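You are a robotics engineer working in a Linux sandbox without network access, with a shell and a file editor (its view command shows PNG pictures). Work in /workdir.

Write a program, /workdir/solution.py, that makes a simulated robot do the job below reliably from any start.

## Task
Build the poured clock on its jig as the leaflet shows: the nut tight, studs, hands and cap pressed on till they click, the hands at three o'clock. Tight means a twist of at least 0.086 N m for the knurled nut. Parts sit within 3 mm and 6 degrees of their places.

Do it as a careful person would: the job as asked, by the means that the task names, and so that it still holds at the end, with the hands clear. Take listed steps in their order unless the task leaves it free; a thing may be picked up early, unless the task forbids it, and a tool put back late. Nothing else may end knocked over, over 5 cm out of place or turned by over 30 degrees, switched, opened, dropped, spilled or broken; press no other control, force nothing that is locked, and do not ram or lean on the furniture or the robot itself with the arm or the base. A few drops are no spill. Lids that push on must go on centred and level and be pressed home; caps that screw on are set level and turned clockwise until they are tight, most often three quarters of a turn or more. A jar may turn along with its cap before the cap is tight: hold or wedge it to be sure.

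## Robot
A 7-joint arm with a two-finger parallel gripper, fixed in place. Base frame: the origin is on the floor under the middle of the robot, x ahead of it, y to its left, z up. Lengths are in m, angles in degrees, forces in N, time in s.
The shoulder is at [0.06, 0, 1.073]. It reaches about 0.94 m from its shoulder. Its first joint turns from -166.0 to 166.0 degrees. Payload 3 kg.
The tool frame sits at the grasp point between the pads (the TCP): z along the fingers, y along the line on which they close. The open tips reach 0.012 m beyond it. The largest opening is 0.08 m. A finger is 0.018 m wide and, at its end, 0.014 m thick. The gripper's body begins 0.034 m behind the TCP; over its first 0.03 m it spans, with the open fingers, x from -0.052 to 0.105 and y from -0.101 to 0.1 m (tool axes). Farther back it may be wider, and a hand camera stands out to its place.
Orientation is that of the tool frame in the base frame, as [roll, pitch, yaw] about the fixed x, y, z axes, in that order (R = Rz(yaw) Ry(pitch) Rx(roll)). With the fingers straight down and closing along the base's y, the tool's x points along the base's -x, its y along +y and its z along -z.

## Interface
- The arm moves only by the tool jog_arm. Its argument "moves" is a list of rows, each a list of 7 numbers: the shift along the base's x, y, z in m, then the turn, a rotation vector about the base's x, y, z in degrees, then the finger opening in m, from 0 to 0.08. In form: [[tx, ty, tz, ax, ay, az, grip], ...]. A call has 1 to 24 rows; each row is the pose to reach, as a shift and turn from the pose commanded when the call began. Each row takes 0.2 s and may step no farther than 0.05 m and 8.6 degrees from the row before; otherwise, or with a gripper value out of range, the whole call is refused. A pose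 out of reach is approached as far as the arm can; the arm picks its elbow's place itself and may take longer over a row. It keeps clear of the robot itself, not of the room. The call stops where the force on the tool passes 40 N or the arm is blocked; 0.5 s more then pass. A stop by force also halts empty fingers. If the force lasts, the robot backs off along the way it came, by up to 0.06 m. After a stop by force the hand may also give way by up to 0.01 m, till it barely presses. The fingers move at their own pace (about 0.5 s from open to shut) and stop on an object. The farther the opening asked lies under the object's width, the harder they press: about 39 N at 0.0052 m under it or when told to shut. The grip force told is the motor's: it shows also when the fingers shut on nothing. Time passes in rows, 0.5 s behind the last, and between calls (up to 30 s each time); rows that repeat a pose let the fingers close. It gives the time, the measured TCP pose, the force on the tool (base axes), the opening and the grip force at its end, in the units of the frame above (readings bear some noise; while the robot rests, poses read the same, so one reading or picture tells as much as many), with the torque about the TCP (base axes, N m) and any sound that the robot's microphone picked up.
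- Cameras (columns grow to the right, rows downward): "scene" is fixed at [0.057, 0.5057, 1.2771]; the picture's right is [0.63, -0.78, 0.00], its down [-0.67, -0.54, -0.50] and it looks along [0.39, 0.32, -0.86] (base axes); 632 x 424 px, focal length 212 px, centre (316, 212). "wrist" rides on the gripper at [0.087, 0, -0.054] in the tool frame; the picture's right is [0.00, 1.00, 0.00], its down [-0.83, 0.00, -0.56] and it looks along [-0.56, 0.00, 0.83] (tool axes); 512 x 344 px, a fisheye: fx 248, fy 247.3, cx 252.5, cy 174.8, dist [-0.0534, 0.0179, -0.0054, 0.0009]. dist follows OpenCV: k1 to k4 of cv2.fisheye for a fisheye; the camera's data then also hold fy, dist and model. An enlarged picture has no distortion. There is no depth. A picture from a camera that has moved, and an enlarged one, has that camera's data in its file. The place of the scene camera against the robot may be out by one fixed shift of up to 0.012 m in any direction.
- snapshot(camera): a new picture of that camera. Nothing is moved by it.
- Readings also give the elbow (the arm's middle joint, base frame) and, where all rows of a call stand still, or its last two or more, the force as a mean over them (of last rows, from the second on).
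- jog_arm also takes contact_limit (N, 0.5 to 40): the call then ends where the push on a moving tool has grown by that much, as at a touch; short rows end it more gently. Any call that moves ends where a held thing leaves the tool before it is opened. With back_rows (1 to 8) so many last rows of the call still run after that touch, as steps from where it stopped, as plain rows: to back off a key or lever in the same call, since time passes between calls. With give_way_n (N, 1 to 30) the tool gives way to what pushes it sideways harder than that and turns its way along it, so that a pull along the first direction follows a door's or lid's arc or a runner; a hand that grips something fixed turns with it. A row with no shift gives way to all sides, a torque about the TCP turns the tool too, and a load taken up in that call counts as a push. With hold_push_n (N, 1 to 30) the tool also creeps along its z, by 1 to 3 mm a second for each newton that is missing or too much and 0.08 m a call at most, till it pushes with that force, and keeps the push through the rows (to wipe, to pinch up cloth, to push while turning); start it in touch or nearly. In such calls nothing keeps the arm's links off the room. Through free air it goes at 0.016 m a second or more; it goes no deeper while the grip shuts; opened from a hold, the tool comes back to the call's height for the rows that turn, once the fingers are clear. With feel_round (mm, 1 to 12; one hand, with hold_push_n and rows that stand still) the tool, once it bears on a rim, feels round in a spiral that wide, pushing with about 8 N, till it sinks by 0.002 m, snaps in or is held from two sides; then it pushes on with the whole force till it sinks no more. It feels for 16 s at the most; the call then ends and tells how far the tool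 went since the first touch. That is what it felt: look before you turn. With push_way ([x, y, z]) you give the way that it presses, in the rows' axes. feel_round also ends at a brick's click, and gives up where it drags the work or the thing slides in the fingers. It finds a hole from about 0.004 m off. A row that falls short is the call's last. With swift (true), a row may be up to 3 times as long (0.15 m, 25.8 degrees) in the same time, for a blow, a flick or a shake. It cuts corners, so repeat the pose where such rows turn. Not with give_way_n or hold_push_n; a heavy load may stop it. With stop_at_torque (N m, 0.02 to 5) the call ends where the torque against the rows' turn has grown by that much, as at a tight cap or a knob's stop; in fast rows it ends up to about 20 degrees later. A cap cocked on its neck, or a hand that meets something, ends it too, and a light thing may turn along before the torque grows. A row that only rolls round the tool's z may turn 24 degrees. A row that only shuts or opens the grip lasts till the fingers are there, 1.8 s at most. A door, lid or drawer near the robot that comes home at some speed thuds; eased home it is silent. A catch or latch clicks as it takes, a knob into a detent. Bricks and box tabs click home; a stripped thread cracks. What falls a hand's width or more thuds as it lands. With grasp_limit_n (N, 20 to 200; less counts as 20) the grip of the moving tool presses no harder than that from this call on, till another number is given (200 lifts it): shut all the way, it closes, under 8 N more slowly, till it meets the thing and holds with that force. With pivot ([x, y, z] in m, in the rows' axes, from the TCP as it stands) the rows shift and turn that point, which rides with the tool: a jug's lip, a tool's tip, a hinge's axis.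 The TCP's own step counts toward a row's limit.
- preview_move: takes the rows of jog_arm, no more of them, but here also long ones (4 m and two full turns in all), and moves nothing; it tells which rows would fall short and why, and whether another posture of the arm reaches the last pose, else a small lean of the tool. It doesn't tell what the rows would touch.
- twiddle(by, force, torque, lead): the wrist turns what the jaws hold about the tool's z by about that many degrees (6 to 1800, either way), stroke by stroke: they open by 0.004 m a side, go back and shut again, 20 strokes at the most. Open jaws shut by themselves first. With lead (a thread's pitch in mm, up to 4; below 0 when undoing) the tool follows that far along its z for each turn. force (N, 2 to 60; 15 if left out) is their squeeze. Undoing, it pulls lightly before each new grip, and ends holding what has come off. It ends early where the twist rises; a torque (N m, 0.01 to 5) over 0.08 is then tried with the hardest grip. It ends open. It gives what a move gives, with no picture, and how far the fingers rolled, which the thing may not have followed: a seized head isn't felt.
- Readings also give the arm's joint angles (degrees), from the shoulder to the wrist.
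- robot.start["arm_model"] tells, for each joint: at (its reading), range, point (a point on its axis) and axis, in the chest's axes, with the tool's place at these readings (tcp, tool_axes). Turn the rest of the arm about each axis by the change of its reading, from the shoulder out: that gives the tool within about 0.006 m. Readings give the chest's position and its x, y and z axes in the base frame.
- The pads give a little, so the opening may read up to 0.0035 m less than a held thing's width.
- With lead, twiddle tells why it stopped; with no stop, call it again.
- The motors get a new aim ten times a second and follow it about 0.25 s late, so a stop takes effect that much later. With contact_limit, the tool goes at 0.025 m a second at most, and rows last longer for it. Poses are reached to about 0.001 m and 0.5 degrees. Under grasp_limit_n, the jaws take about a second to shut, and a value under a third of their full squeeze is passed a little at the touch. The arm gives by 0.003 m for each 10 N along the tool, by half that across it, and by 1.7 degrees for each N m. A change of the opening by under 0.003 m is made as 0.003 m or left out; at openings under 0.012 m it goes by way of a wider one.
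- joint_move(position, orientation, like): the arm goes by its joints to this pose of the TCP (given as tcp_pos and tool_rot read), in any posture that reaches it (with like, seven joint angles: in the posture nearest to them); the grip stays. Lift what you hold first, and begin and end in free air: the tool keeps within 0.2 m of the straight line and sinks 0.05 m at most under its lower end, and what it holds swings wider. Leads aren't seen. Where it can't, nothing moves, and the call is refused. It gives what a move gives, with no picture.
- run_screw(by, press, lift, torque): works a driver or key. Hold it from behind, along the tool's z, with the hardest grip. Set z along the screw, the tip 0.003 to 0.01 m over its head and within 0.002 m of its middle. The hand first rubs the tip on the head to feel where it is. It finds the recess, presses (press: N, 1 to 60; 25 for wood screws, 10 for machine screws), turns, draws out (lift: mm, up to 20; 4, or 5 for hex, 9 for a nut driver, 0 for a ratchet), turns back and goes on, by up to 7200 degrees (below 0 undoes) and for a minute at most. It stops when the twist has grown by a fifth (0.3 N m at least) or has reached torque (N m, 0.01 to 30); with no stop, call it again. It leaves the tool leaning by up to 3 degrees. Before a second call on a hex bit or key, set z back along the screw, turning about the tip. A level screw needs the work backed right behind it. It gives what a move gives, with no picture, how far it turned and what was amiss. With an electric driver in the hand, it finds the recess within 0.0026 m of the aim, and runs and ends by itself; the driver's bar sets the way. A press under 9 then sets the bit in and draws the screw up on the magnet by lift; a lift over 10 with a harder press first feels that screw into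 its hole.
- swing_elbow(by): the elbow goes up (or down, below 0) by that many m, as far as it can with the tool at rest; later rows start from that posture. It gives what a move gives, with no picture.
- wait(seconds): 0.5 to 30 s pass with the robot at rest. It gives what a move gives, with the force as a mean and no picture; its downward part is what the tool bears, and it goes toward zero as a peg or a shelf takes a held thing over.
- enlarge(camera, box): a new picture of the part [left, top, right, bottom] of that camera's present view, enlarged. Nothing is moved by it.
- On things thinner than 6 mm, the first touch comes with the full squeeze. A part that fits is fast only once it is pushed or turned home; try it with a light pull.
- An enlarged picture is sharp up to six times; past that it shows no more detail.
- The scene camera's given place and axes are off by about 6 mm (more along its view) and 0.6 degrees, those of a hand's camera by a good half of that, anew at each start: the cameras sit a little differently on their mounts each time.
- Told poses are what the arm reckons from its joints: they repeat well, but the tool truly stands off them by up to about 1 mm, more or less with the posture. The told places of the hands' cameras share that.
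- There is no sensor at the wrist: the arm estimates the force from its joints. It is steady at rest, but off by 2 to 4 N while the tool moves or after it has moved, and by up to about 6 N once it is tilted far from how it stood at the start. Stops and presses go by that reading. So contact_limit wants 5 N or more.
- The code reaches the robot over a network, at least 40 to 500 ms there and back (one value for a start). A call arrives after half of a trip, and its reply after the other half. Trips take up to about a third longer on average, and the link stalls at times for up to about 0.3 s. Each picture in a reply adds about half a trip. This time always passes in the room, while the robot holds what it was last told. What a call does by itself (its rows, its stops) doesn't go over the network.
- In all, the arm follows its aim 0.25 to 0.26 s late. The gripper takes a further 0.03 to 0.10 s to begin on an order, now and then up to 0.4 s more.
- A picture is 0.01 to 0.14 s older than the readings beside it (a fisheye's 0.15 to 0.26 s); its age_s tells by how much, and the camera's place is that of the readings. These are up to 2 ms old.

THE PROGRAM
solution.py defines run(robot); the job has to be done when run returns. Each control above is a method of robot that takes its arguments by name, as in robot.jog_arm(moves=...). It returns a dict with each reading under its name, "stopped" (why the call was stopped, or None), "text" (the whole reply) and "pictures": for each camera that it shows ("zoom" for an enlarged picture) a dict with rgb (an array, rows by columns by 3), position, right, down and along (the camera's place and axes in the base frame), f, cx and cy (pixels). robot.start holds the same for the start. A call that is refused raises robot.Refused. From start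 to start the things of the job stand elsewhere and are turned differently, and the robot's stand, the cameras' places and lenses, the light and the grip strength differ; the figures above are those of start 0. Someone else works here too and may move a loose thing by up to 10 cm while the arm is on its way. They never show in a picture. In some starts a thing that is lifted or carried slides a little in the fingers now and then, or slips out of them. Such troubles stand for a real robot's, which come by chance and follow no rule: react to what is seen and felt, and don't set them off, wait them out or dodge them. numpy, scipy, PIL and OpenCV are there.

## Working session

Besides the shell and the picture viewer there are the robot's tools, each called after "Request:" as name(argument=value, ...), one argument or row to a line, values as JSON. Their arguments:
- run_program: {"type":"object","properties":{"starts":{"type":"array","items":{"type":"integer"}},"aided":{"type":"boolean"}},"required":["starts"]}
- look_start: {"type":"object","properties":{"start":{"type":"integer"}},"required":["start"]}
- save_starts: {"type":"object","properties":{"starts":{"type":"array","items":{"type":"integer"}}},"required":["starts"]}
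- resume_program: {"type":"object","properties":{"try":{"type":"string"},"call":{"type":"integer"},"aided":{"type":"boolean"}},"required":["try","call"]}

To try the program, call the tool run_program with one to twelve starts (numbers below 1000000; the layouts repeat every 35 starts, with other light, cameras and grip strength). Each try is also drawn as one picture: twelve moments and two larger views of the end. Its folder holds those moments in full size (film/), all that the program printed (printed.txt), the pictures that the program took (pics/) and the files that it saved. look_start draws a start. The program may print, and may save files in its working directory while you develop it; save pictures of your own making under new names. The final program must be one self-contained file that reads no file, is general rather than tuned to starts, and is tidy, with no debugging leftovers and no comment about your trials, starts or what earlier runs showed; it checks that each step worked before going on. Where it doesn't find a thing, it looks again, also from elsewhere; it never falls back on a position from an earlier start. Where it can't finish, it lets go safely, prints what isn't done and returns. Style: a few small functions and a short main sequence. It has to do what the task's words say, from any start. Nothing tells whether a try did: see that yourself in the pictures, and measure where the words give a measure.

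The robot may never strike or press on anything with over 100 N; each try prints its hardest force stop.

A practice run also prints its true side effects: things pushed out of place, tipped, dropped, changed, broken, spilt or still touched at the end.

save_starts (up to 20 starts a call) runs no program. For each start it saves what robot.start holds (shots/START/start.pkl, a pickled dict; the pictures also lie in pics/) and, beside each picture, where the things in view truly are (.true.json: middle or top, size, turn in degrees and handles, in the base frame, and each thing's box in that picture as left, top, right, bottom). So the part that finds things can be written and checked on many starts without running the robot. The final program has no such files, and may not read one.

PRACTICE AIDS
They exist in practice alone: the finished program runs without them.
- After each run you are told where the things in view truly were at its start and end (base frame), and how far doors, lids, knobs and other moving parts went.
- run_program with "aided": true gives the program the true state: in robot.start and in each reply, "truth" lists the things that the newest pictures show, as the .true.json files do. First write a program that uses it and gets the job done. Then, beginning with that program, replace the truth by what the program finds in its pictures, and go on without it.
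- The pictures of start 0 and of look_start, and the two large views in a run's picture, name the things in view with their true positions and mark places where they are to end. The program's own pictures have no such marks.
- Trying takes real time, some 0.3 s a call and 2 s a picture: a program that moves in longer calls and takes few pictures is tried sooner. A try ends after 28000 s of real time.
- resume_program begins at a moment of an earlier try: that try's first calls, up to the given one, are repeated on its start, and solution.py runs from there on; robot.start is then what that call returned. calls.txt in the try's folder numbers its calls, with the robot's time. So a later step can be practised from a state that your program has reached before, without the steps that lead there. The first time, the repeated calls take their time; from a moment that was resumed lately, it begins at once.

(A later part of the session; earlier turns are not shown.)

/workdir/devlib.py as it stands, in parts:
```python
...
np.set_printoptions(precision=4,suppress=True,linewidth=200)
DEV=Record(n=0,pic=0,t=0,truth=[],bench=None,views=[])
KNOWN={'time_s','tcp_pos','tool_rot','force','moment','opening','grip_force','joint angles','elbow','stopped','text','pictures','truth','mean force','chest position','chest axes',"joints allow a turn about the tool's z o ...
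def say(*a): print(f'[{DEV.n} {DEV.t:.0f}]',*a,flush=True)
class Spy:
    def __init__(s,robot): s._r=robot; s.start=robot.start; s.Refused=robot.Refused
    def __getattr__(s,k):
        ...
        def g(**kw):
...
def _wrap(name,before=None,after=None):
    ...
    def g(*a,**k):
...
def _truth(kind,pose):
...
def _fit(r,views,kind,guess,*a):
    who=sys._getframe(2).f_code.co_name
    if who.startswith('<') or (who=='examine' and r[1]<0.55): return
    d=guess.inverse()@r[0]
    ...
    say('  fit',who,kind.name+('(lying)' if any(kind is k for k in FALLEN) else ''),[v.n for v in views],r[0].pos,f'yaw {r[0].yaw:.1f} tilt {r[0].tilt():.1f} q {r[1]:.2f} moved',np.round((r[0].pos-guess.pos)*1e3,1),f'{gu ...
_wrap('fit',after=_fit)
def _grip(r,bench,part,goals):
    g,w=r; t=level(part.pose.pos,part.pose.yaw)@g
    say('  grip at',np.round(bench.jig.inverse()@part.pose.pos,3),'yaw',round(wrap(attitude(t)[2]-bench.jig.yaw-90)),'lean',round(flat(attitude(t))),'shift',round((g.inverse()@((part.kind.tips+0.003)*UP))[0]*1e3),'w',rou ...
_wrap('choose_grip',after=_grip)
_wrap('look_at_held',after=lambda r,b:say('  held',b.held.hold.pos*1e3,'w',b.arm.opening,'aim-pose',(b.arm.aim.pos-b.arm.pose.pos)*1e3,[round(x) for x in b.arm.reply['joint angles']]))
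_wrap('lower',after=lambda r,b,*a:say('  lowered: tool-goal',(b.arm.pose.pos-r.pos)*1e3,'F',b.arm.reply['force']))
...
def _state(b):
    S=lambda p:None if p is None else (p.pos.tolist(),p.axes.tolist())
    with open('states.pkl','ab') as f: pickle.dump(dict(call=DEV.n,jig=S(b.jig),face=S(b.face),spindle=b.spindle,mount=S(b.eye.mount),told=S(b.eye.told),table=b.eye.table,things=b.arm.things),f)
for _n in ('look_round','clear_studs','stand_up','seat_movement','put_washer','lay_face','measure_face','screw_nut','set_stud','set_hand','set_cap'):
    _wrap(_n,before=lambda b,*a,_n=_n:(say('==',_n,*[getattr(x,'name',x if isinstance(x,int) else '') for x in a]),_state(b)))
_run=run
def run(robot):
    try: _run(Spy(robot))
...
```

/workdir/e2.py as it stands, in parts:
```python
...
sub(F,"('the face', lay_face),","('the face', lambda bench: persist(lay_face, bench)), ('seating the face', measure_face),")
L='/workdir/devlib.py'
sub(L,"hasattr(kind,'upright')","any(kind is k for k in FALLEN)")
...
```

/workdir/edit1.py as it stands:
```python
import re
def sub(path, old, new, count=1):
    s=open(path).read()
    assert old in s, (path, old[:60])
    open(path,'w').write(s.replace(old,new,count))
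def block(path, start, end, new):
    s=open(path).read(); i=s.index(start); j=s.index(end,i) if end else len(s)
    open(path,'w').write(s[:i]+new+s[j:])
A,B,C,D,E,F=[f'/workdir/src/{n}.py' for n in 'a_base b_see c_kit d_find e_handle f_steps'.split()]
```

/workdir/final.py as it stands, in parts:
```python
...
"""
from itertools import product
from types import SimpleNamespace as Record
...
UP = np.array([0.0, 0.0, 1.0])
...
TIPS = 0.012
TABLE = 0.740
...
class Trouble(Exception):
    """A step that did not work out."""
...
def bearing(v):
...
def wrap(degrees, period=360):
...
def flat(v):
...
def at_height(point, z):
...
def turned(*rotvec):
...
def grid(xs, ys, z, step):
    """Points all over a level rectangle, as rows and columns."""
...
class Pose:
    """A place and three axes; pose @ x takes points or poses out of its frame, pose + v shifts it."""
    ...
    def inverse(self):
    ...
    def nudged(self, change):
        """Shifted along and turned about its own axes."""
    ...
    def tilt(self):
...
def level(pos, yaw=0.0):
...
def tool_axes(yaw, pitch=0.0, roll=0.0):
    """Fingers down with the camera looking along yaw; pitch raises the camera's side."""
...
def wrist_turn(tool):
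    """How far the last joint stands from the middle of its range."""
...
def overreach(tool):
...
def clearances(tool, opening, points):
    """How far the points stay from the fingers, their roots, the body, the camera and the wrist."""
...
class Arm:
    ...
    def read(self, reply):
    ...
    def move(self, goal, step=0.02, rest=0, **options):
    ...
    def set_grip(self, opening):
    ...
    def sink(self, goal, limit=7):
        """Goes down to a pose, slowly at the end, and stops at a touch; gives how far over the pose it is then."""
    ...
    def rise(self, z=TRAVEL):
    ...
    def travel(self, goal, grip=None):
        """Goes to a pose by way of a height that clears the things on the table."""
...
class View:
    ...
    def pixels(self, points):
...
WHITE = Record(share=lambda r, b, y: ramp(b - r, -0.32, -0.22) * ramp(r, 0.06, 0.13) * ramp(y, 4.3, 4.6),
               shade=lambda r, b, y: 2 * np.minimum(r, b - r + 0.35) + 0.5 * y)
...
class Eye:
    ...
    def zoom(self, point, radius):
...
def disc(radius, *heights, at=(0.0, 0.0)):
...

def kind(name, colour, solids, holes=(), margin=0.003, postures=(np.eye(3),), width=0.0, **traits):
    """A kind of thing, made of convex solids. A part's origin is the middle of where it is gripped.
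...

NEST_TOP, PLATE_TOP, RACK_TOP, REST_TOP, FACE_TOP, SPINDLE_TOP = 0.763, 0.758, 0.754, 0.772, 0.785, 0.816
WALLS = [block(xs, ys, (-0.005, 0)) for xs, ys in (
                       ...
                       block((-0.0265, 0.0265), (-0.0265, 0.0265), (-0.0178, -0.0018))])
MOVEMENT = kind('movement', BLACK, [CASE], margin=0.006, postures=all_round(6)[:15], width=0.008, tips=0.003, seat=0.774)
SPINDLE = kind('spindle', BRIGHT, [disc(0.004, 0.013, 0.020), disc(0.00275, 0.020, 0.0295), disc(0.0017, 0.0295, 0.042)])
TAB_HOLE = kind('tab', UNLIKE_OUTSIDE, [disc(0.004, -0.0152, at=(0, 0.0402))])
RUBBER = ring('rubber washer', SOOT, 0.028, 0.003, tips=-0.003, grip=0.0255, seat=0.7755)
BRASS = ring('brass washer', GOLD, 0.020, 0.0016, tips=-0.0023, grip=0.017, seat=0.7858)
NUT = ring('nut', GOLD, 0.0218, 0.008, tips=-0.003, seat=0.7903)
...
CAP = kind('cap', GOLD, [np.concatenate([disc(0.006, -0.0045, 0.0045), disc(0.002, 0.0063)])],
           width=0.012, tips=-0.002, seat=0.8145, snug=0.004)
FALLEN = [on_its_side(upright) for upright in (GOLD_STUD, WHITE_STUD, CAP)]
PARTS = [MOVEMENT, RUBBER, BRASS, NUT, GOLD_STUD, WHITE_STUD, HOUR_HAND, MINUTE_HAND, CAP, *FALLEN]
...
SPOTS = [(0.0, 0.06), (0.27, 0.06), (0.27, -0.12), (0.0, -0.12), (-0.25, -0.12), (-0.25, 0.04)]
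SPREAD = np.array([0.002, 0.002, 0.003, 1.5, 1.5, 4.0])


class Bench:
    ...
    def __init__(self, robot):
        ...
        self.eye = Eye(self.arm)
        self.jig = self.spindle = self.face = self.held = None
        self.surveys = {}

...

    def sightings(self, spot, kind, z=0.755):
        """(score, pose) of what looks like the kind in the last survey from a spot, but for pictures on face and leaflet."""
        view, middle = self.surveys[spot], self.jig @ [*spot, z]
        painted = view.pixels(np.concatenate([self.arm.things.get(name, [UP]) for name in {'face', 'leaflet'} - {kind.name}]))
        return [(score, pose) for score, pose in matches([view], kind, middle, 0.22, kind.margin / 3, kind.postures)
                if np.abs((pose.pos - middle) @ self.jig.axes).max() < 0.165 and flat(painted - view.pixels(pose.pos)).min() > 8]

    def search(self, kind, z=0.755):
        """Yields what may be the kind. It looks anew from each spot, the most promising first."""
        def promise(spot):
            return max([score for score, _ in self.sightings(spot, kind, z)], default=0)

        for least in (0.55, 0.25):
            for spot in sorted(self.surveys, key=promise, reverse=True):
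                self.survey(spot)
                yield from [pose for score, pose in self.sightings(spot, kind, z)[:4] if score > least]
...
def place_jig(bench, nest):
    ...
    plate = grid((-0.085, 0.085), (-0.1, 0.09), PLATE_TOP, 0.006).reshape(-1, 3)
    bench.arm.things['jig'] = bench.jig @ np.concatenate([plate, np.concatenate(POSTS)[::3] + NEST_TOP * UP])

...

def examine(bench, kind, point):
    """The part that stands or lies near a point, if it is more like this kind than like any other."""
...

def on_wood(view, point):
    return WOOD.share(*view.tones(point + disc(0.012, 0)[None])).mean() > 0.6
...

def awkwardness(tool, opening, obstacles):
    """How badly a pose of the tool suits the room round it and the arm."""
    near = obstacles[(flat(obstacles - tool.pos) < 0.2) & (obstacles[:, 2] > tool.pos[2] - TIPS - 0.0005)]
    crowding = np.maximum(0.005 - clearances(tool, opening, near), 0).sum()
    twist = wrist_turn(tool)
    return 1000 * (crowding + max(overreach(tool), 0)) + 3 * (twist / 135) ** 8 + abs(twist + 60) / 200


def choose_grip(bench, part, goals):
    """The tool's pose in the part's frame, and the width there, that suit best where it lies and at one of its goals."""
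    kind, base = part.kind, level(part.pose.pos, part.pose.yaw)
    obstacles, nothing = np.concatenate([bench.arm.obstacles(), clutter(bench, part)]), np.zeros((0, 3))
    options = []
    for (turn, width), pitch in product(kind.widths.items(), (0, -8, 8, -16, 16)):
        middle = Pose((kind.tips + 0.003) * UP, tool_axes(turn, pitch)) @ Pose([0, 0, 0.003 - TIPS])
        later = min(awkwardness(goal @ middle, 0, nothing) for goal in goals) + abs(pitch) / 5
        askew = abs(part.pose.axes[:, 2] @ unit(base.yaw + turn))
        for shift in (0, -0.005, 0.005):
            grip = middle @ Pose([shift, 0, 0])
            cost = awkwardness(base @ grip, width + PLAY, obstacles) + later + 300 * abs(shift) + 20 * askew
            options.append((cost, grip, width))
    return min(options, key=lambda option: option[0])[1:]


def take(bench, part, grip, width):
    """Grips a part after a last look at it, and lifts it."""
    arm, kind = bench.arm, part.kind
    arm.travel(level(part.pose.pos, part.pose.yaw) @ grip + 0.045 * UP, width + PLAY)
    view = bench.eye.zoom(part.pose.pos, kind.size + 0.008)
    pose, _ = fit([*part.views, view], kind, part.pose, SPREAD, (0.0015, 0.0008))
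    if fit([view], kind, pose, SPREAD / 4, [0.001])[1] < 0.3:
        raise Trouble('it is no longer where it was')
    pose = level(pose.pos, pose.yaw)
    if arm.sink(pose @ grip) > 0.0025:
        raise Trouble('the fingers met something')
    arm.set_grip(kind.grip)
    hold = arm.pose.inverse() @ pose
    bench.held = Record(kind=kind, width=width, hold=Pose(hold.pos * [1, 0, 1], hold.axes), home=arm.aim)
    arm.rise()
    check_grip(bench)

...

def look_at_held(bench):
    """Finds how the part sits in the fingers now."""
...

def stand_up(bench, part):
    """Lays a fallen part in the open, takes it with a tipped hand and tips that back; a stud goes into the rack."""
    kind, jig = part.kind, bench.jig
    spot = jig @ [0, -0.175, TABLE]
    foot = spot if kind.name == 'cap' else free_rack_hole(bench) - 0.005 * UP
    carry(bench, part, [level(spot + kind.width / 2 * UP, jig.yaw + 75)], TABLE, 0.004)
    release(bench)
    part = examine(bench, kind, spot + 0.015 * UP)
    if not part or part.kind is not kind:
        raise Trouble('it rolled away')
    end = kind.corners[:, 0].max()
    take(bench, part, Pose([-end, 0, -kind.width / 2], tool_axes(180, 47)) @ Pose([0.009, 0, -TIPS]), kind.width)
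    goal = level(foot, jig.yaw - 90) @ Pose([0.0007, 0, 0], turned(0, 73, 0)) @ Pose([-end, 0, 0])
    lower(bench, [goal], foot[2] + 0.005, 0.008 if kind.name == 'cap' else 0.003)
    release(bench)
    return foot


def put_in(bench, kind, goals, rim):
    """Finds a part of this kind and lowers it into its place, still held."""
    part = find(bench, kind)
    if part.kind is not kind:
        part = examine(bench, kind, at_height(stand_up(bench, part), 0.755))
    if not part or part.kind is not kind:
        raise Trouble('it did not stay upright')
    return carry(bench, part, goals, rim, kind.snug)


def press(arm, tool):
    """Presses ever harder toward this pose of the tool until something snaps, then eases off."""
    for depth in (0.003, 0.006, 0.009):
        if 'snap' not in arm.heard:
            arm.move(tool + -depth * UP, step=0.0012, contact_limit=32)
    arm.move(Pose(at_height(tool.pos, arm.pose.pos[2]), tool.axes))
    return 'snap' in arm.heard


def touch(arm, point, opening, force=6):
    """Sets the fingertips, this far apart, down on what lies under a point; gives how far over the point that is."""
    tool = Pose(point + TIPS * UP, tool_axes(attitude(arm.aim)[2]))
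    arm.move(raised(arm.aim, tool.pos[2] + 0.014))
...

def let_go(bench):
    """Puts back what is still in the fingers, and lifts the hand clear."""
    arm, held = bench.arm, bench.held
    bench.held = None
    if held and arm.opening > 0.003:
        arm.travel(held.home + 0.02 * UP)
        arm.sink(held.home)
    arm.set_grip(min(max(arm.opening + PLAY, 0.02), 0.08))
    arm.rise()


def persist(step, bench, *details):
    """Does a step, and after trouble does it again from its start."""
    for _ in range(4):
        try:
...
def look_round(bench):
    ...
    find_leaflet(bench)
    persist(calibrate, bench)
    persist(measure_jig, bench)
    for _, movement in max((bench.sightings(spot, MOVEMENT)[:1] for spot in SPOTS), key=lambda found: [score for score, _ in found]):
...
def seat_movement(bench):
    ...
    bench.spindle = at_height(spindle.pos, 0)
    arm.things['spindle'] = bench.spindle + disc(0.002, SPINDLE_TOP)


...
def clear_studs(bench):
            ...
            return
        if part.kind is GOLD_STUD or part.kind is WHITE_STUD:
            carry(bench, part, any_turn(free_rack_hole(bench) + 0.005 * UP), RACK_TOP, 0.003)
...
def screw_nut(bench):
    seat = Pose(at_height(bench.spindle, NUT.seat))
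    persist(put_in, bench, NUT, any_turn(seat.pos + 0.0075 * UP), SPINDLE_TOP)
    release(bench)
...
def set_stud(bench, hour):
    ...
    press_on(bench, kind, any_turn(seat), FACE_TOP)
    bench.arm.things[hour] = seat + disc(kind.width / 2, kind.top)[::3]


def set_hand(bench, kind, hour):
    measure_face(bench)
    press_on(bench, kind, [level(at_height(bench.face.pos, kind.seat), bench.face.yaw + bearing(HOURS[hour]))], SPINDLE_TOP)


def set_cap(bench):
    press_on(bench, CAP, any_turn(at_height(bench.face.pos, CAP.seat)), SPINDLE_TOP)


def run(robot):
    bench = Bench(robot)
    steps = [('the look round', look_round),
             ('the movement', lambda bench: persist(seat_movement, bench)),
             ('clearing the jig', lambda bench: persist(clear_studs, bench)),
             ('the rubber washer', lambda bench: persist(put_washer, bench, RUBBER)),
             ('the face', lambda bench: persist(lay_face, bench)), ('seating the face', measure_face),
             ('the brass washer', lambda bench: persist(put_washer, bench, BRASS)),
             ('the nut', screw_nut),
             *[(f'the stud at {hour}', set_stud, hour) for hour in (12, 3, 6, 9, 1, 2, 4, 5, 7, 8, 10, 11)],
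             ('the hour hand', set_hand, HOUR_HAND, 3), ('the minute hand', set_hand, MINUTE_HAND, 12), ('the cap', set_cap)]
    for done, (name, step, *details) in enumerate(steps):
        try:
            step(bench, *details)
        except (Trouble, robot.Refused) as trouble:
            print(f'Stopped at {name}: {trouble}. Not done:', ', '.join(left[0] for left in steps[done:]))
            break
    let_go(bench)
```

```bash
cd /workdir && grep -h "held \[" runs/028_start5/printed.txt | head -9; cat > t8.py <<'EOF'
exec(open('/workdir/off.py').read())
R=Run('028_start0')
for n in range(55,100):
    if n in R.raw: print(n,R.raw[n]['tag'],R.raw[n]['call'],end=' | ')
print([x for x in R.raw[64]['truth'] if 'rubber' in x['name']])
R=Run('028_start5')
ims=[R.pic(n) for n in (124,125,126,127)]
sheet(ims,4,480)
EOF
python3 t8.py
```

```text
[48 100]   held [ 0.2281 -0.2985 15.239 ] w 0.0067 aim-pose [ 0.1864 -0.3674  0.0243] [55, 38, 13, 106, -14, 38, 31]
[75 169]   held [ 0.1692 -0.2586 10.0191] w 0.0109 aim-pose [-0.5153 -0.1688  0.1611] [37, 33, 8, 118, -9, 29, 22]
[98 234]   held [ 4.9804 -0.3242 10.3852] w 0.0109 aim-pose [0.0388 0.1018 0.003 ] [39, 34, 10, 116, -11, 30, 26]
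[119 270]   held [ 0.1142 -0.3628  8.6401] w 0.0249 aim-pose [-0.0291 -0.5341  0.046 ] [52, 35, 16, 106, -13, 41, 31]
[164 381]   held [ 0.0257 -0.3194  9.5514] w 0.0182 aim-pose [ 0.2801 -0.6677  0.0964] [54, 35, 14, 106, -13, 41, 31]
[185 422]   held [ 0.6099 -0.3258  8.3803] w 0.021 aim-pose [ 0.3527 -0.1341  0.0027] [55, 34, 13, 106, -11, 40, 30]
[239 700]   held [-0.1683 -0.3441  9.9745] w 0.0134 aim-pose [ 0.0652 -0.3371  0.0398] [54, 45, 14, 91, -14, 45, 28]
[262 746]   held [ 0.3836 -0.3523 10.3514] w 0.0134 aim-pose [-0.2634 -0.0983  0.2153] [48, 34, 15, 111, -14, 36, 26]
[289 804]   held [-0.0145 -0.3115 10.4113] w 0.0134 aim-pose [-0.2269 -0.211   0.3045] [55, 30, 14, 119, -13, 33, 33]
55 survey/search/find 148 | 56 survey/search/find 150 | 57 survey/search/find 152 | 58 survey/search/find 154 | 59 survey/search/find 156 | 60 survey/search/find 158 | 61 survey/search/find 160 | 62 examine/find/put_in 162 | 63 examine/find/put_in 164 | 64 survey/search/find 166 | 65 examine/find/put_in 168 | 66 examine/find/put_in 170 | 67 examine/find/put_in 172 | 68 examine/find/put_in 174 | 69 examine/find/put_in 176 | 70 examine/find/put_in 178 | 71 examine/find/put_in 180 | 72 examine/find/put_in 182 | 73 survey/search/find 184 | 74 examine/find/put_in 186 | 75 examine/find/put_in 188 | 76 examine/find/put_in 190 | 77 examine/find/put_in 192 | 78 survey/search/find 194 | 79 examine/find/put_in 196 | 80 examine/find/put_in 198 | 81 examine/find/put_in 200 | 82 examine/find/put_in 202 | 83 examine/find/put_in 204 | 84 examine/find/put_in 206 | 85 examine/find/put_in 208 | 86 examine/find/put_in 210 | 87 survey/search/find 212 | 88 survey/search/find 214 | 89 survey/search/find 217 | 90 survey/search/find 219 | 91 survey/search/find 221 | 92 survey/search/find 223 | 93 survey/search/find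 225 | 94 survey/search/find 227 | 95 survey/search/find 229 | 96 examine/find/put_in 231 | 97 examine/find/put_in 233 | 98 examine/find/put_in 235 | 99 examine/find/put_in 237 | [{'name': 'rubber washer', 'centre': [0.431, 0.186, 0.757], 'size': [0.028, 0.028, 0.003], 'yaw': 153.0, 'tilt': 35, 'foot_top_z': [0.745, 0.768]}]
```

View /workdir/pics/m.png

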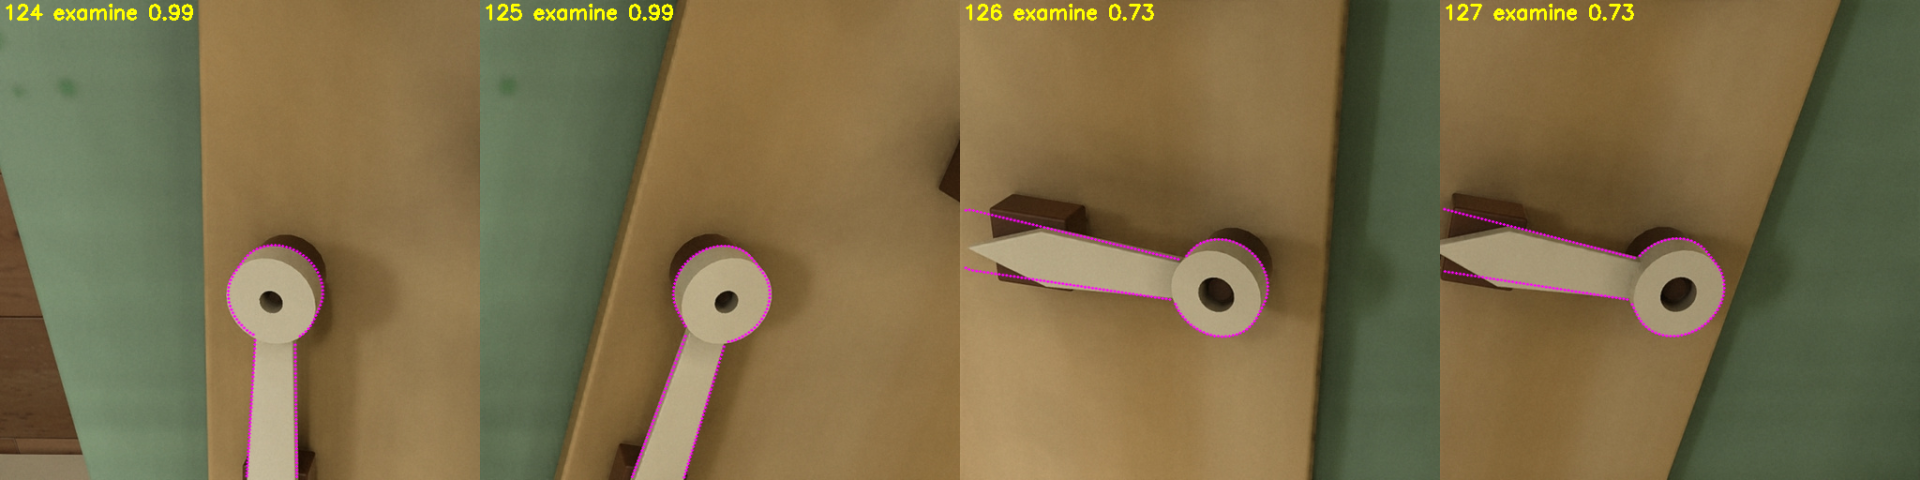

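```bash
cd /workdir && cat > t8.py <<'EOF'
exec(open('/workdir/off.py').read())
R=Run('028_start0')
ims=[]
for pair in [(62,63),(65,66),(67,68),(69,70),(71,72),(74,75),(76,77)]:
    views=[R.view(n) for n in pair]
    p=np.array([0.431,0.186,0.757]); uv=views[0].pixels(p)
    if not (0<uv[0]<512 and 0<uv[1]<512): continue
    m=matches(views,RUBBER,p,0.015,0.0006,RUBBER.postures,np.arange(-4,4)*0.004)[:1]
    for s,rough in m:
        print(pair,s,rough.pos)
        for sp,re in [(SPREAD,(0.003,0.001,0.0006)),([.003,.003,.005,20,20,4],(0.005,0.004,0.003,0.002,0.001,0.0006)),([.003,.003,.005,20,20,4],(0.006,0.003,0.001,0.0006)),([.003,.003,.005,10,10,4],(0.004,0.003,0.001,0.0006))]:
            t=time.time(); pose,q=fit(views,RUBBER,rough,np.array(sp),re); print('  ',pose.pos,round(pose.tilt(),1),round(q,2),round(time.time()-t,2))
            ims.append(draw(views[0],RUBBER,pose,tag=f'{q:.2f}'))
sheet(ims[:8],4,400)
EOF
python3 t8.py
```

```text
(62, 63) 0.5031665 [0.4286 0.1836 0.757 ]
   [0.4286 0.1834 0.7552] 0.0 0.31 0.02
   [0.4301 0.1848 0.7571] 35.7 0.9 0.04
   [0.429  0.1836 0.7569] 26.2 0.5 0.02
   [0.4286 0.1836 0.757 ] 24.4 0.5 0.02
```

View /workdir/pics/m.png

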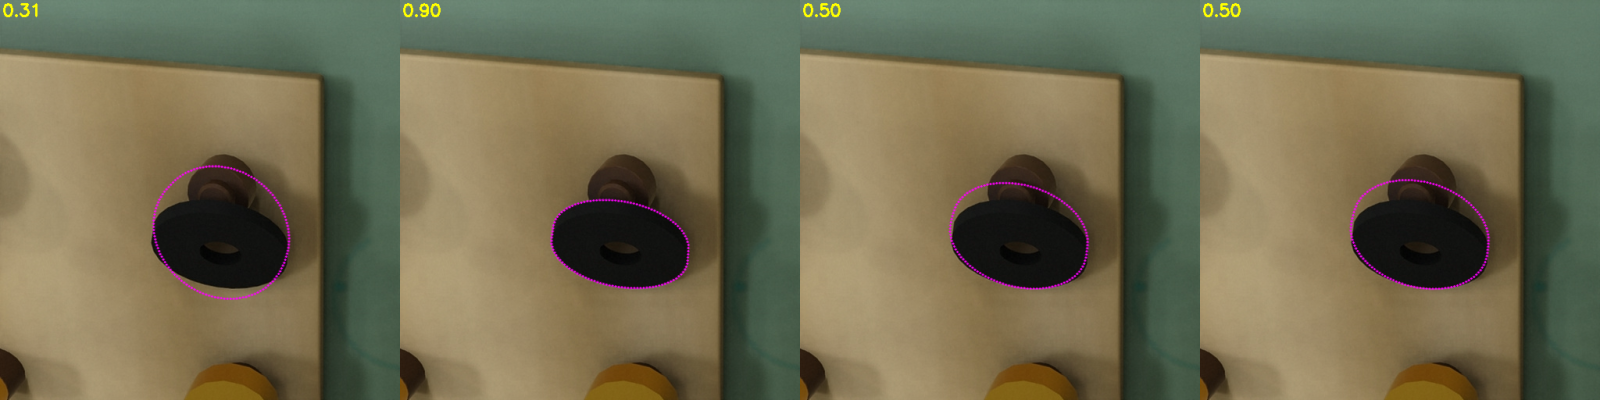

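```bash
cd /workdir && cp -r src old/src_028 && cat > e3.py <<'EOF'
from edit1 import *
# ---- kit
block(C,'def kind(','NEST_TOP, PLATE_TOP','''def grips(width, tips=-0.0015, turns=range(0, 360, 15), x=0.0):
    """Ways to grip a part: the tool's yaw, the width between the pads, and where the fingertips go."""
    return [(turn, width, np.array([x, 0, tips])) for turn in turns]


def kind(name, colour, solids, holes=(), margin=0.003, postures=(np.eye(3),), **traits):
    """A kind of thing, made of convex solids. A part's origin is the middle of where it is gripped.

    squeeze: the opening asked to hold it; seat: its origin's height once it is fitted; snug: how far over
    its seat it first bears when it has found its way in; stance: how it rests."""
    corners = np.concatenate(solids)
    traits = {'squeeze': 0.0, 'snug': 0.002, 'stance': 'upright', **traits}
    return Record(name=name, colour=colour, solids=solids, holes=holes, margin=margin, postures=postures,
                  corners=corners, size=np.linalg.norm(corners, axis=1).max(), top=corners[:, 2].max(),
                  bottom=corners[:, 2].min(), width=np.ptp(corners[:, 1]), **traits)


def on_its_side(upright):
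    """The kind fallen over, with its foot toward x."""
    length, low = upright.top - upright.bottom, 0.002 - upright.width / 2
    ways = grips(upright.width, low, (0, 180), 0.002) + grips(length, low, (90, 270), length / 2 - upright.top)
    return kind(upright.name, upright.colour, [solid @ turned(0, 90, 0) for solid in upright.solids],
                postures=all_round(10), grips=ways + grips(0.009, 0.0032, (90, 270)), stance='lying')


def on_its_head(upright):
    return kind(upright.name, upright.colour, [solid * [1, 1, -1] for solid in upright.solids],
                grips=upright.grips, stance='inverted')


def ring(name, colour, width, thickness, tips, **traits):
    return kind(name, colour, [disc(width / 2, -thickness / 2, thickness / 2)], [disc(0.0042, 0)],
                grips=grips(width, tips), **traits)


def stud(name, colour, width):
    head = np.concatenate([disc(width / 2, -0.0045, 0.0037), disc(width / 2 - 0.0008, 0.0045)])
    peg = np.concatenate([disc(0.0025, -0.0045, -0.0097), disc(0.0015, -0.0115)])
    return kind(name, colour, [head, peg], grips=grips(width), seat=0.7895, snug=0.0059)


def hand(name, length, bore, seat):
    widths = (0.006, 0.003), (0.72 * length, 0.0045), (length, 0.0004)
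    blade = np.concatenate([block([x], (-y, y), (-0.001, 0.001)) for x, y in widths])
    return kind(name, WHITE, [disc(0.007, -0.003, 0.003), blade], [disc(bore / 2, 0)], postures=all_round(6),
                grips=grips(0.014, turns=(0, 180)), seat=seat, snug=0.005)


''')
sub(C,"postures=all_round(6)[:15], width=0.008, tips=0.003, seat=0.774)","postures=all_round(6)[:15], grips=grips(0.008, 0.003), seat=0.774)")
sub(C,"tips=-0.003, grip=0.0255","tips=-0.003, squeeze=0.024")
sub(C,"tips=-0.0023, grip=0.017","tips=-0.0023, squeeze=0.017")
sub(C,"width=0.012, tips=-0.002, seat=0.8145","grips=grips(0.012, -0.002), seat=0.8145")
sub(C,"FALLEN = [on_its_side(upright) for upright in (GOLD_STUD, WHITE_STUD, CAP)]","FALLEN = [*map(on_its_side, (GOLD_STUD, WHITE_STUD, CAP)), *map(on_its_head, (GOLD_STUD, WHITE_STUD))]")
# ---- find
sub(D,"SPREAD = np.array([0.002, 0.002, 0.003, 1.5, 1.5, 4.0])","SPREAD = np.array([0.002, 0.002, 0.003, 1.5, 1.5, 4.0])\nLOOSE = np.array([0.003, 0.003, 0.005, 20.0, 20.0, 6.0])")
sub(D,"self.jig = self.spindle = self.face = self.held = None\n        self.surveys = {}","self.jig = self.spindle = self.face = self.held = self.dropped = None\n        self.surveys, self.fitted = {}, [UP]")
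block(D,"    def sightings(","    def search(",'''    def sightings(self, spot, kind, z=0.755):
        """(score, pose) of what looks like a loose thing of this kind in the last survey from a spot."""
        view, middle, found = self.surveys[spot], self.jig @ [*spot, z], []
        face, leaflet = (self.arm.things.get(name, UP[None]) for name in ('face', 'leaflet'))
        for score, pose in matches([view], kind, middle, 0.22, kind.margin / 3, kind.postures):
            on_face, on_leaflet = (flat(view.pixels(points) - view.pixels(pose.pos)).min() < 8 for points in (face, leaflet))
            if on_face and kind is not FACE:
                ray = view.camera.pos - pose.pos
                pose = pose + ray * (face[0, 2] + kind.top - z) / ray[2]
            in_sight = np.abs((pose.pos - middle) @ self.jig.axes).max() < 0.165
            if in_sight and not on_leaflet and flat(self.fitted - pose.pos).min() > 0.012:
                found.append((score, pose))
        return found

''')
block(D,"def examine(","def on_wood(",'''def best_fit(views, kind, rough):
    """The pose near a rough one that suits the pictures best; one that leans has to suit them clearly better."""
    pose, quality = fit(views, kind, rough, SPREAD)
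    fits = [(level(pose.pos, pose.yaw), quality)]
    if quality < 0.85 and kind.stance == 'upright':
        for lean in (0, 0), (25, 0), (-25, 0), (0, 25), (0, -25):
            pose, quality = fit(views, kind, rough.nudged([0, 0, 0, *lean, 0]), LOOSE, np.linspace(0.005, 0.0006, 6))
            fits.append((pose, quality - 0.15))
    return max(fits, key=lambda found: found[1])


def examine(bench, kind, point):
    """The part that stands or lies near a point, if it is more like this kind than like any other."""
    views, parts = bench.stereo(point, kind.size + 0.025), []
    for shape in [shape for shape in PARTS if shape.colour is kind.colour]:
        step = max(shape.margin / 5, shape.size / 35)
        for _, rough in matches(views, shape, point, 0.015, step, shape.postures, np.arange(-4, 7) * 0.004)[:1]:
            pose, quality = best_fit(views, shape, rough)
            pose = tab_side(views, pose) if kind is MOVEMENT else pose
            parts.append(Record(kind=shape, pose=pose, views=views, quality=quality))
    part = max(parts, key=lambda part: part.quality, default=None)
    return part if part and part.quality > 0.6 and part.kind.name == kind.name else None


def find(bench, kind, goal):
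    """A loose part of this kind. One that was dropped may have fallen into its goal or straight down."""
    dropped, bench.dropped = bench.dropped, None
    if dropped is not None:
        bench.survey(tuple((bench.jig.inverse() @ dropped)[:2]))
        part = flat(dropped - goal) < 0.02 and examine(bench, kind, goal)
        if part and flat(bench.fitted - part.pose.pos).min() > 0.005 or part and flat(part.pose.pos - goal) < 0.005:
            return part
    for sighting in bench.search(kind):
        part = examine(bench, kind, sighting.pos)
        if part and flat(bench.fitted - part.pose.pos).min() > 0.005:
            return part
    raise Trouble(f'no {kind.name} was found')


''')
sub(D,"""    bench.arm.things['jig'] = bench.jig @ np.concatenate([plate, np.concatenate(POSTS)[::3] + NEST_TOP * UP])""",
"""    lugs = grid((-0.105, 0.105), (-0.016, 0.006), TABLE + 0.007, 0.005).reshape(-1, 3)
    bench.arm.things['jig'] = bench.jig @ np.concatenate([plate, lugs, np.concatenate(POSTS)[::3] + NEST_TOP * UP])""")
# ---- handle
block(E,"def awkwardness(","def look_at_held(",'''def awkwardness(tool, opening, obstacles):
    """How badly a pose of the tool suits the room round it and the arm."""
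    near = obstacles[(flat(obstacles - tool.pos) < 0.2) & (obstacles[:, 2] > tool.pos[2] - TIPS - 0.0005)]
    crowding = np.maximum(0.005 - clearances(tool, opening, near), 0).sum()
    lowness = max(0.765 - (tool @ [[0.112, 0, -0.042], [0, -0.102, -0.035], [0, 0.102, -0.035]])[:, 2].min(), 0)
    twist = wrist_turn(tool)
    return 1000 * (crowding + 5 * lowness + max(overreach(tool), 0)) + 3 * (twist / 135) ** 8 + abs(twist + 60) / 200


def choose_grip(bench, part, goals):
    """The tool's pose in the part's frame, and the width there, that suit best where it lies and at one of its goals."""
    obstacles, nothing = np.concatenate([bench.arm.obstacles(), clutter(bench, part)]), np.zeros((0, 3))
    options = []
    for (turn, width, tips), pitch in product(part.kind.grips, (0, -8, 8, -16, 16)):
        middle = Pose(tips, tool_axes(turn, pitch)) @ Pose([0, 0, -TIPS])
        later = min(awkwardness(goal @ middle, 0, nothing) for goal in goals)
        askew = abs(pitch) / 8 + 60 * abs((part.pose @ middle).axes[2, 1]) + 100 * tips[2]
        for shift in (0, -0.005, 0.005):
            grip = middle @ Pose([shift, 0, 0])
            dip = max(tips[2] - 0.001 - (grip @ [[-0.009, 0, TIPS], [0.009, 0, TIPS]])[:, 2].min(), 0)
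            cost = awkwardness(part.pose @ (grip + dip * UP), width + PLAY, obstacles) + 300 * abs(shift) + 1000 * dip
            options.append((cost + later + askew, grip + dip * UP, width))
    return min(options, key=lambda option: option[0])[1:]


def take(bench, part, grip, width):
    """Grips a part after a last look at it, and lifts it."""
    arm, kind = bench.arm, part.kind
    arm.travel(part.pose @ grip + 0.045 * UP, width + PLAY)
    view = bench.eye.zoom(part.pose.pos, kind.size + 0.008)
    pose, _ = fit([*part.views, view], kind, part.pose, SPREAD, (0.0015, 0.0008))
    if fit([view], kind, pose, SPREAD / 4, [0.001])[1] < 0.3:
        raise Trouble('it is no longer where it was')
    pose = Pose(pose.pos, turned(0, 0, pose.yaw - part.pose.yaw) @ part.pose.axes)
    if arm.sink(pose @ grip) > max(0.0025, -(grip @ [0, 0, TIPS])[2]):
        reach = (width + PLAY) / 2 + 0.007
        arm.things[tuple(arm.pose.pos)] = arm.pose @ block((-0.005, 0.005), (-reach, reach), [TIPS])
        raise Trouble('the fingers met something')
    arm.set_grip(kind.squeeze)
    hold = arm.pose.inverse() @ pose
    bench.held = Record(kind=kind, width=width, hold=Pose(hold.pos * [1, 0, 1], hold.axes), home=arm.aim)
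    arm.rise()
    check_grip(bench)


def check_grip(bench):
    if not -0.0045 < bench.arm.opening - bench.held.width < 0.002 or bench.arm.reply['grip_force'] < 3:
        raise Trouble('it is not in the fingers')


''')
block(E,"def stand_up(","def touch(",'''def stand_up(bench, part):
    """Lays a fallen part in the open, takes it with a tipped hand and tips that back; a stud goes into the rack.

    One that stands on its head is only laid on its side. Gives where the part is put."""
    kind, jig = part.kind, bench.jig
    spot, racked = jig @ [0, -0.175, TABLE], kind.stance == 'lying' and 'stud' in kind.name
    foot = free_rack_hole(bench) - 0.005 * UP if racked else spot
    carry(bench, part, [level(spot - kind.bottom * UP, jig.yaw + 75)], TABLE, 0.004)
    release(bench)
    part = examine(bench, kind, spot + 0.015 * UP)
    if not part or part.kind is not kind:
        raise Trouble('it rolled away')
    if kind.stance == 'inverted':
        part.pose = level(part.pose.pos, jig.yaw + 75)
    heel = -0.0045 if kind.stance == 'lying' else -0.002
    take(bench, part, Pose([heel, 0, kind.bottom], tool_axes(180, 47)) @ Pose([0.009, 0, -TIPS]), kind.width)
    goal = level(foot, jig.yaw - 90) @ Pose([0.0007, 0, 0], turned(0, 73, 0)) @ Pose([-kind.corners[:, 0].max(), 0, 0])
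    lower(bench, [goal], foot[2] + 0.005, 0.003 if racked else 0.008)
    release(bench)
    return at_height(foot, 0.755)


def put_in(bench, kind, goals, rim):
    """Finds a part of this kind and lowers it into its place, still held."""
    part = find(bench, kind, goals[0].pos)
    for _ in range(2):
        if part and part.kind is not kind:
            part = examine(bench, kind, stand_up(bench, part))
    if not part or part.kind is not kind:
        raise Trouble('it did not stay upright')
    return carry(bench, part, goals, rim, kind.snug)


def press(arm, tool):
    """Presses ever harder toward this pose of the tool until something snaps or slides, then eases off."""
    for depth in np.arange(1, 7) * 0.003:
        if 'snap' in arm.heard or arm.reply['force'][2] > 26 or arm.pose.pos[2] < tool.pos[2] - 0.0015:
            break
        arm.move(tool + -depth * UP, step=0.0012, contact_limit=32)
    arm.move(Pose(at_height(tool.pos, arm.pose.pos[2]), tool.axes))
    return 'snap' in arm.heard


''')
block(E,"def let_go(","def persist(",'''def let_go(bench):
    """Puts back what is still in the fingers, or notes where it was lost, and lifts the hand clear."""
    arm, held = bench.arm, bench.held
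    bench.held = None
    if held and arm.opening > held.kind.squeeze + 0.003 and 'left the tool' not in str(arm.reply['stopped']):
        arm.travel(held.home + 0.02 * UP)
        arm.sink(held.home)
    if held:
        bench.dropped = arm.pose.pos
    arm.set_grip(min(max(arm.opening + PLAY, 0.02), 0.08))
    arm.rise()


''')
# ---- steps
sub(F,"    arm.things['spindle'] = bench.spindle + disc(0.002, SPINDLE_TOP)","    arm.things['spindle'] = bench.spindle + disc(0.002, SPINDLE_TOP)\n    bench.fitted.append(bench.spindle)")
sub(F,"        if part.kind is GOLD_STUD or part.kind is WHITE_STUD:","        if part.kind.stance == 'upright':")
sub(F,"    bench.arm.things[hour] = seat + disc(kind.width / 2, kind.top)[::3]","    bench.arm.things[hour] = seat + disc(kind.width / 2, kind.top)[::3]\n    bench.fitted.append(seat)")
block(F,"def set_hand(","",'''def set_hand(bench, kind, hour):
    twelve = bench.jig.yaw + wrap(bench.face.yaw - bench.jig.yaw) / 2
    goal = level(at_height(bench.face.pos, kind.seat), twelve + bearing(HOURS[hour]))
    press_on(bench, kind, [goal], SPINDLE_TOP)
    pose, quality = fit(bench.stereo(goal.pos, 0.06), kind, goal, SPREAD)


def set_cap(bench):
    press_on(bench, CAP, any_turn(at_height(bench.face.pos, CAP.seat)), SPINDLE_TOP)
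    pose, quality = fit(bench.stereo(at_height(bench.face.pos, CAP.seat), 0.07), CAP, Pose(at_height(bench.face.pos, CAP.seat)), SPREAD)


STEPS = [('the look round', look_round),
         ('the movement', persist, seat_movement),
         ('clearing the jig', persist, clear_studs),
         ('the rubber washer', persist, put_washer, RUBBER),
         ('the face', persist, lay_face),
         ('seating the face', measure_face),
         ('the brass washer', persist, put_washer, BRASS),
         ('the nut', screw_nut),
         *[(f'the stud at {hour}', set_stud, hour) for hour in (12, 3, 6, 9, 1, 2, 4, 5, 7, 8, 10, 11)],
         ('the hour hand', set_hand, HOUR_HAND, 3),
         ('the minute hand', set_hand, MINUTE_HAND, 12),
         ('the cap', set_cap)]


def run(robot):
    bench = Bench(robot)
    for done, (name, step, *details) in enumerate(STEPS):
        try:
            step(bench, *details)
        except (Trouble, robot.Refused) as trouble:
            print(f'Stopped at {name}: {trouble}. Not done:', ', '.join(left[0] for left in STEPS[done:]))
            break
    let_go(bench)
''')
s=open(F).read()
s=s.replace("persist(calibrate, bench)","persist(bench, calibrate)").replace("persist(measure_jig, bench)","persist(bench, measure_jig)").replace("persist(put_in, bench,","persist(bench, put_in,")
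open(F,'w').write(s)
sub(E,"def persist(step, bench, *details)","def persist(bench, step, *details)")
# ---- dev
p='/workdir/devlib.py'
sub(p,"if who.startswith('<') or (who=='examine' and r[1]<0.55): return","if who.startswith('<') or who=='best_fit': return")
sub(p,"_wrap('fit',after=_fit)","""_wrap('fit',after=_fit)
def _best(r,views,kind,guess):
    if r[1]<0.55: return
    with open('fits.pkl','ab') as f: pickle.dump(dict(who='examine',views=[v.n for v in views],kind=kind.name,solids=kind.solids,guess=(guess.pos,guess.axes),pose=(r[0].pos,r[0].axes),q=r[1]),f)
    say('  fit examine',kind.name,kind.stance,[v.n for v in views],r[0].pos,f'yaw {r[0].yaw:.1f} tilt {r[0].tilt():.1f} q {r[1]:.2f}',_truth(kind,r[0]))
_wrap('best_fit',after=_best)""")
sub(p,"t=level(part.pose.pos,part.pose.yaw)@g","t=part.pose@g")
sub(p,"round((g.inverse()@((part.kind.tips+0.003)*UP))[0]*1e3)","round(g.inverse().pos[0]*1e3),'tips',round((g@[0,0,TIPS])[2]*1e3,1)")
sub(p,"'w',b.arm.opening,","'w',b.arm.opening,b.arm.reply['grip_force'],")
sub(p,"things=b.arm.things),f)","things=b.arm.things,fitted=b.fitted,step=DEV.step),f)")
sub(p,"DEV=Record(","DEV=Record(step=0,")
sub(p,"_run=run\n","""def _relink():
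    for i,s in enumerate(STEPS): STEPS[i]=tuple(globals()[x.__name__] if callable(x) else x for x in s)
_relink()
_run=run
""")
EOF
python3 e3.py && ./mk.sh && cat > rs.py <<'EOF'
# rs.py RUN call stepname  -> x_res.py : restores the bench at that call and goes on from that step
import sys,pickle,base64
exec(open('/workdir/off.py').read())
R=Run(sys.argv[1]); call=int(sys.argv[2]); st=[s for s in R.states if s['call']<=call][-1]
L=lambda x: x.tolist() if isinstance(x,np.ndarray) else x
st={k:L(v) for k,v in st.items()}
st['things']={k:np.round(v,4).tolist() for k,v in st['things'].items() if k!='leaflet'}|{'leaflet':np.round(st['things']['leaflet'],4).tolist()}
st['fitted']=[L(x) for x in st.get('fitted',[UP]+([st['spindle']] if st['spindle'] is not None else [])+[np.mean(v,0) for k,v in st['things'].items() if isinstance(k,int)])]
import zlib
blob=base64.b64encode(zlib.compress(pickle.dumps(st,2))).decode()
open('/workdir/x_res.py','w').write(f'''
import base64,zlib
def restore(b):
    st=pickle.loads(zlib.decompress(base64.b64decode("{blob}")))
    P=lambda p:None if p is None else Pose(p[0],np.array(p[1]))
    b.jig,b.face,b.eye.mount,b.eye.told=P(st['jig']),P(st['face']),P(st['mount']),P(st['told'])
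    b.spindle=None if st['spindle'] is None else np.array(st['spindle']); b.eye.table=np.array(st['table'],np.float32)
    b.arm.things={{k:np.array(v) for k,v in st['things'].items()}}; b.fitted=[np.array(x) for x in st['fitted']]
    DEV.n={call}
    for spot in SPOTS: b.survey(spot)
STEPS[:]=[('restore',restore)]+STEPS[[s[0] for s in STEPS].index({sys.argv[3]!r}):]
''')
print('state of call',st['call'])
EOF
python3 rs.py 028_start5 507 'the hour hand'; python3 - <<'EOF'
import pickle,glob
import numpy as np
d=pickle.load(open('/workdir/shots/5/start.pkl','rb')); print(d.keys())
EOF
ls x_res.py -la
```

```text
1124 final.py
state of call 507
dict_keys(['stopped', 'text', 'time_s', 'tcp_pos', 'tool_rot', 'force', 'moment', 'opening', 'grip_force', 'joint angles', 'elbow', 'chest position', 'chest axes', 'pictures', 'arm_model'])
-rw-r--r-- 1 agent agent 60837 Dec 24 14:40 x_res.py
```

```bash
cd /workdir && cat > e3.py <<'EOF'
from edit1 import *
block(D,"def find(bench","def on_wood(",'''def find(bench, kind, goal):
    """A loose part of this kind. One that was dropped may have fallen into its goal, or near where it was lost."""
    dropped, bench.dropped = bench.dropped, None
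    first = []
    if dropped is not None:
        bench.survey(tuple((bench.jig.inverse() @ dropped)[:2]))
        first = [Pose(goal)] if flat(dropped - goal) < 0.02 else []
    for sighting in chain(first, bench.search(kind)):
        part = examine(bench, kind, sighting.pos)
        if part:
            return part
    raise Trouble(f'no {kind.name} was found')


''')
sub(A,"import product","import chain, product")
sub(D,"""        for _, rough in matches(views, shape, point, 0.015, step, shape.postures, np.arange(-4, 7) * 0.004)[:1]:
""","""        roughs = [rough for _, rough in matches(views, shape, point, 0.015, step, shape.postures, np.arange(-4, 7) * 0.004)]
        for rough in [rough for rough in roughs if bench.is_loose(rough.pos) or flat(rough.pos - point) < 0.004][:1]:
""")
sub(D,"""            in_sight = np.abs((pose.pos - middle) @ self.jig.axes).max() < 0.165
            if in_sight and not on_leaflet and flat(self.fitted - pose.pos).min() > 0.012:
""","""            if np.abs((pose.pos - middle) @ self.jig.axes).max() < 0.165 and not on_leaflet and self.is_loose(pose.pos):
""")
sub(D,"    def sightings(","""    def is_loose(self, point):
        return all(flat(point - place) > 0.01 for place in self.fitted)

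    def sightings(""")
sub(D,"self.surveys, self.fitted = {}, [UP]","self.surveys, self.fitted = {}, []")
p='/workdir/devlib.py'
sub(p,"s._r=robot; s.start=robot.start; s.Refused=robot.Refused","""
        s._r=robot; s.start=dict(robot.start); s.Refused=robot.Refused
        if 'wrist' not in s.start.get('pictures',{}): s.start['pictures']=robot.snapshot(camera='wrist')['pictures']
        s.start.setdefault('arm_model',{'range':[0]*6+[[-209,119]]})""")
sub('/workdir/rs.py',"[UP]+([st","([st")
EOF
python3 e3.py && python3 rs.py 028_start5 507 'the hour hand' && ./mk.sh x_res.py; python3 -c "
import pickle
d=pickle.load(open('/workdir/shots/5/start.pkl','rb')); print(d['arm_model']['range'])"; sed -n 505,508p runs/028_start5/calls.txt
```

```text
state of call 507
1126 final.py
[[-164.0, 164.0], [-99.0, 99.0], [-164.0, 164.0], [6.0, 174.0], [-164.0, 164.0], [-33.0, 179.0], [-209.0, 119.0]]
505 1508.2 s jog_arm
506 1509.2 s jog_arm
507 1510.7 s jog_arm
508 1512.3 s jog_arm
```

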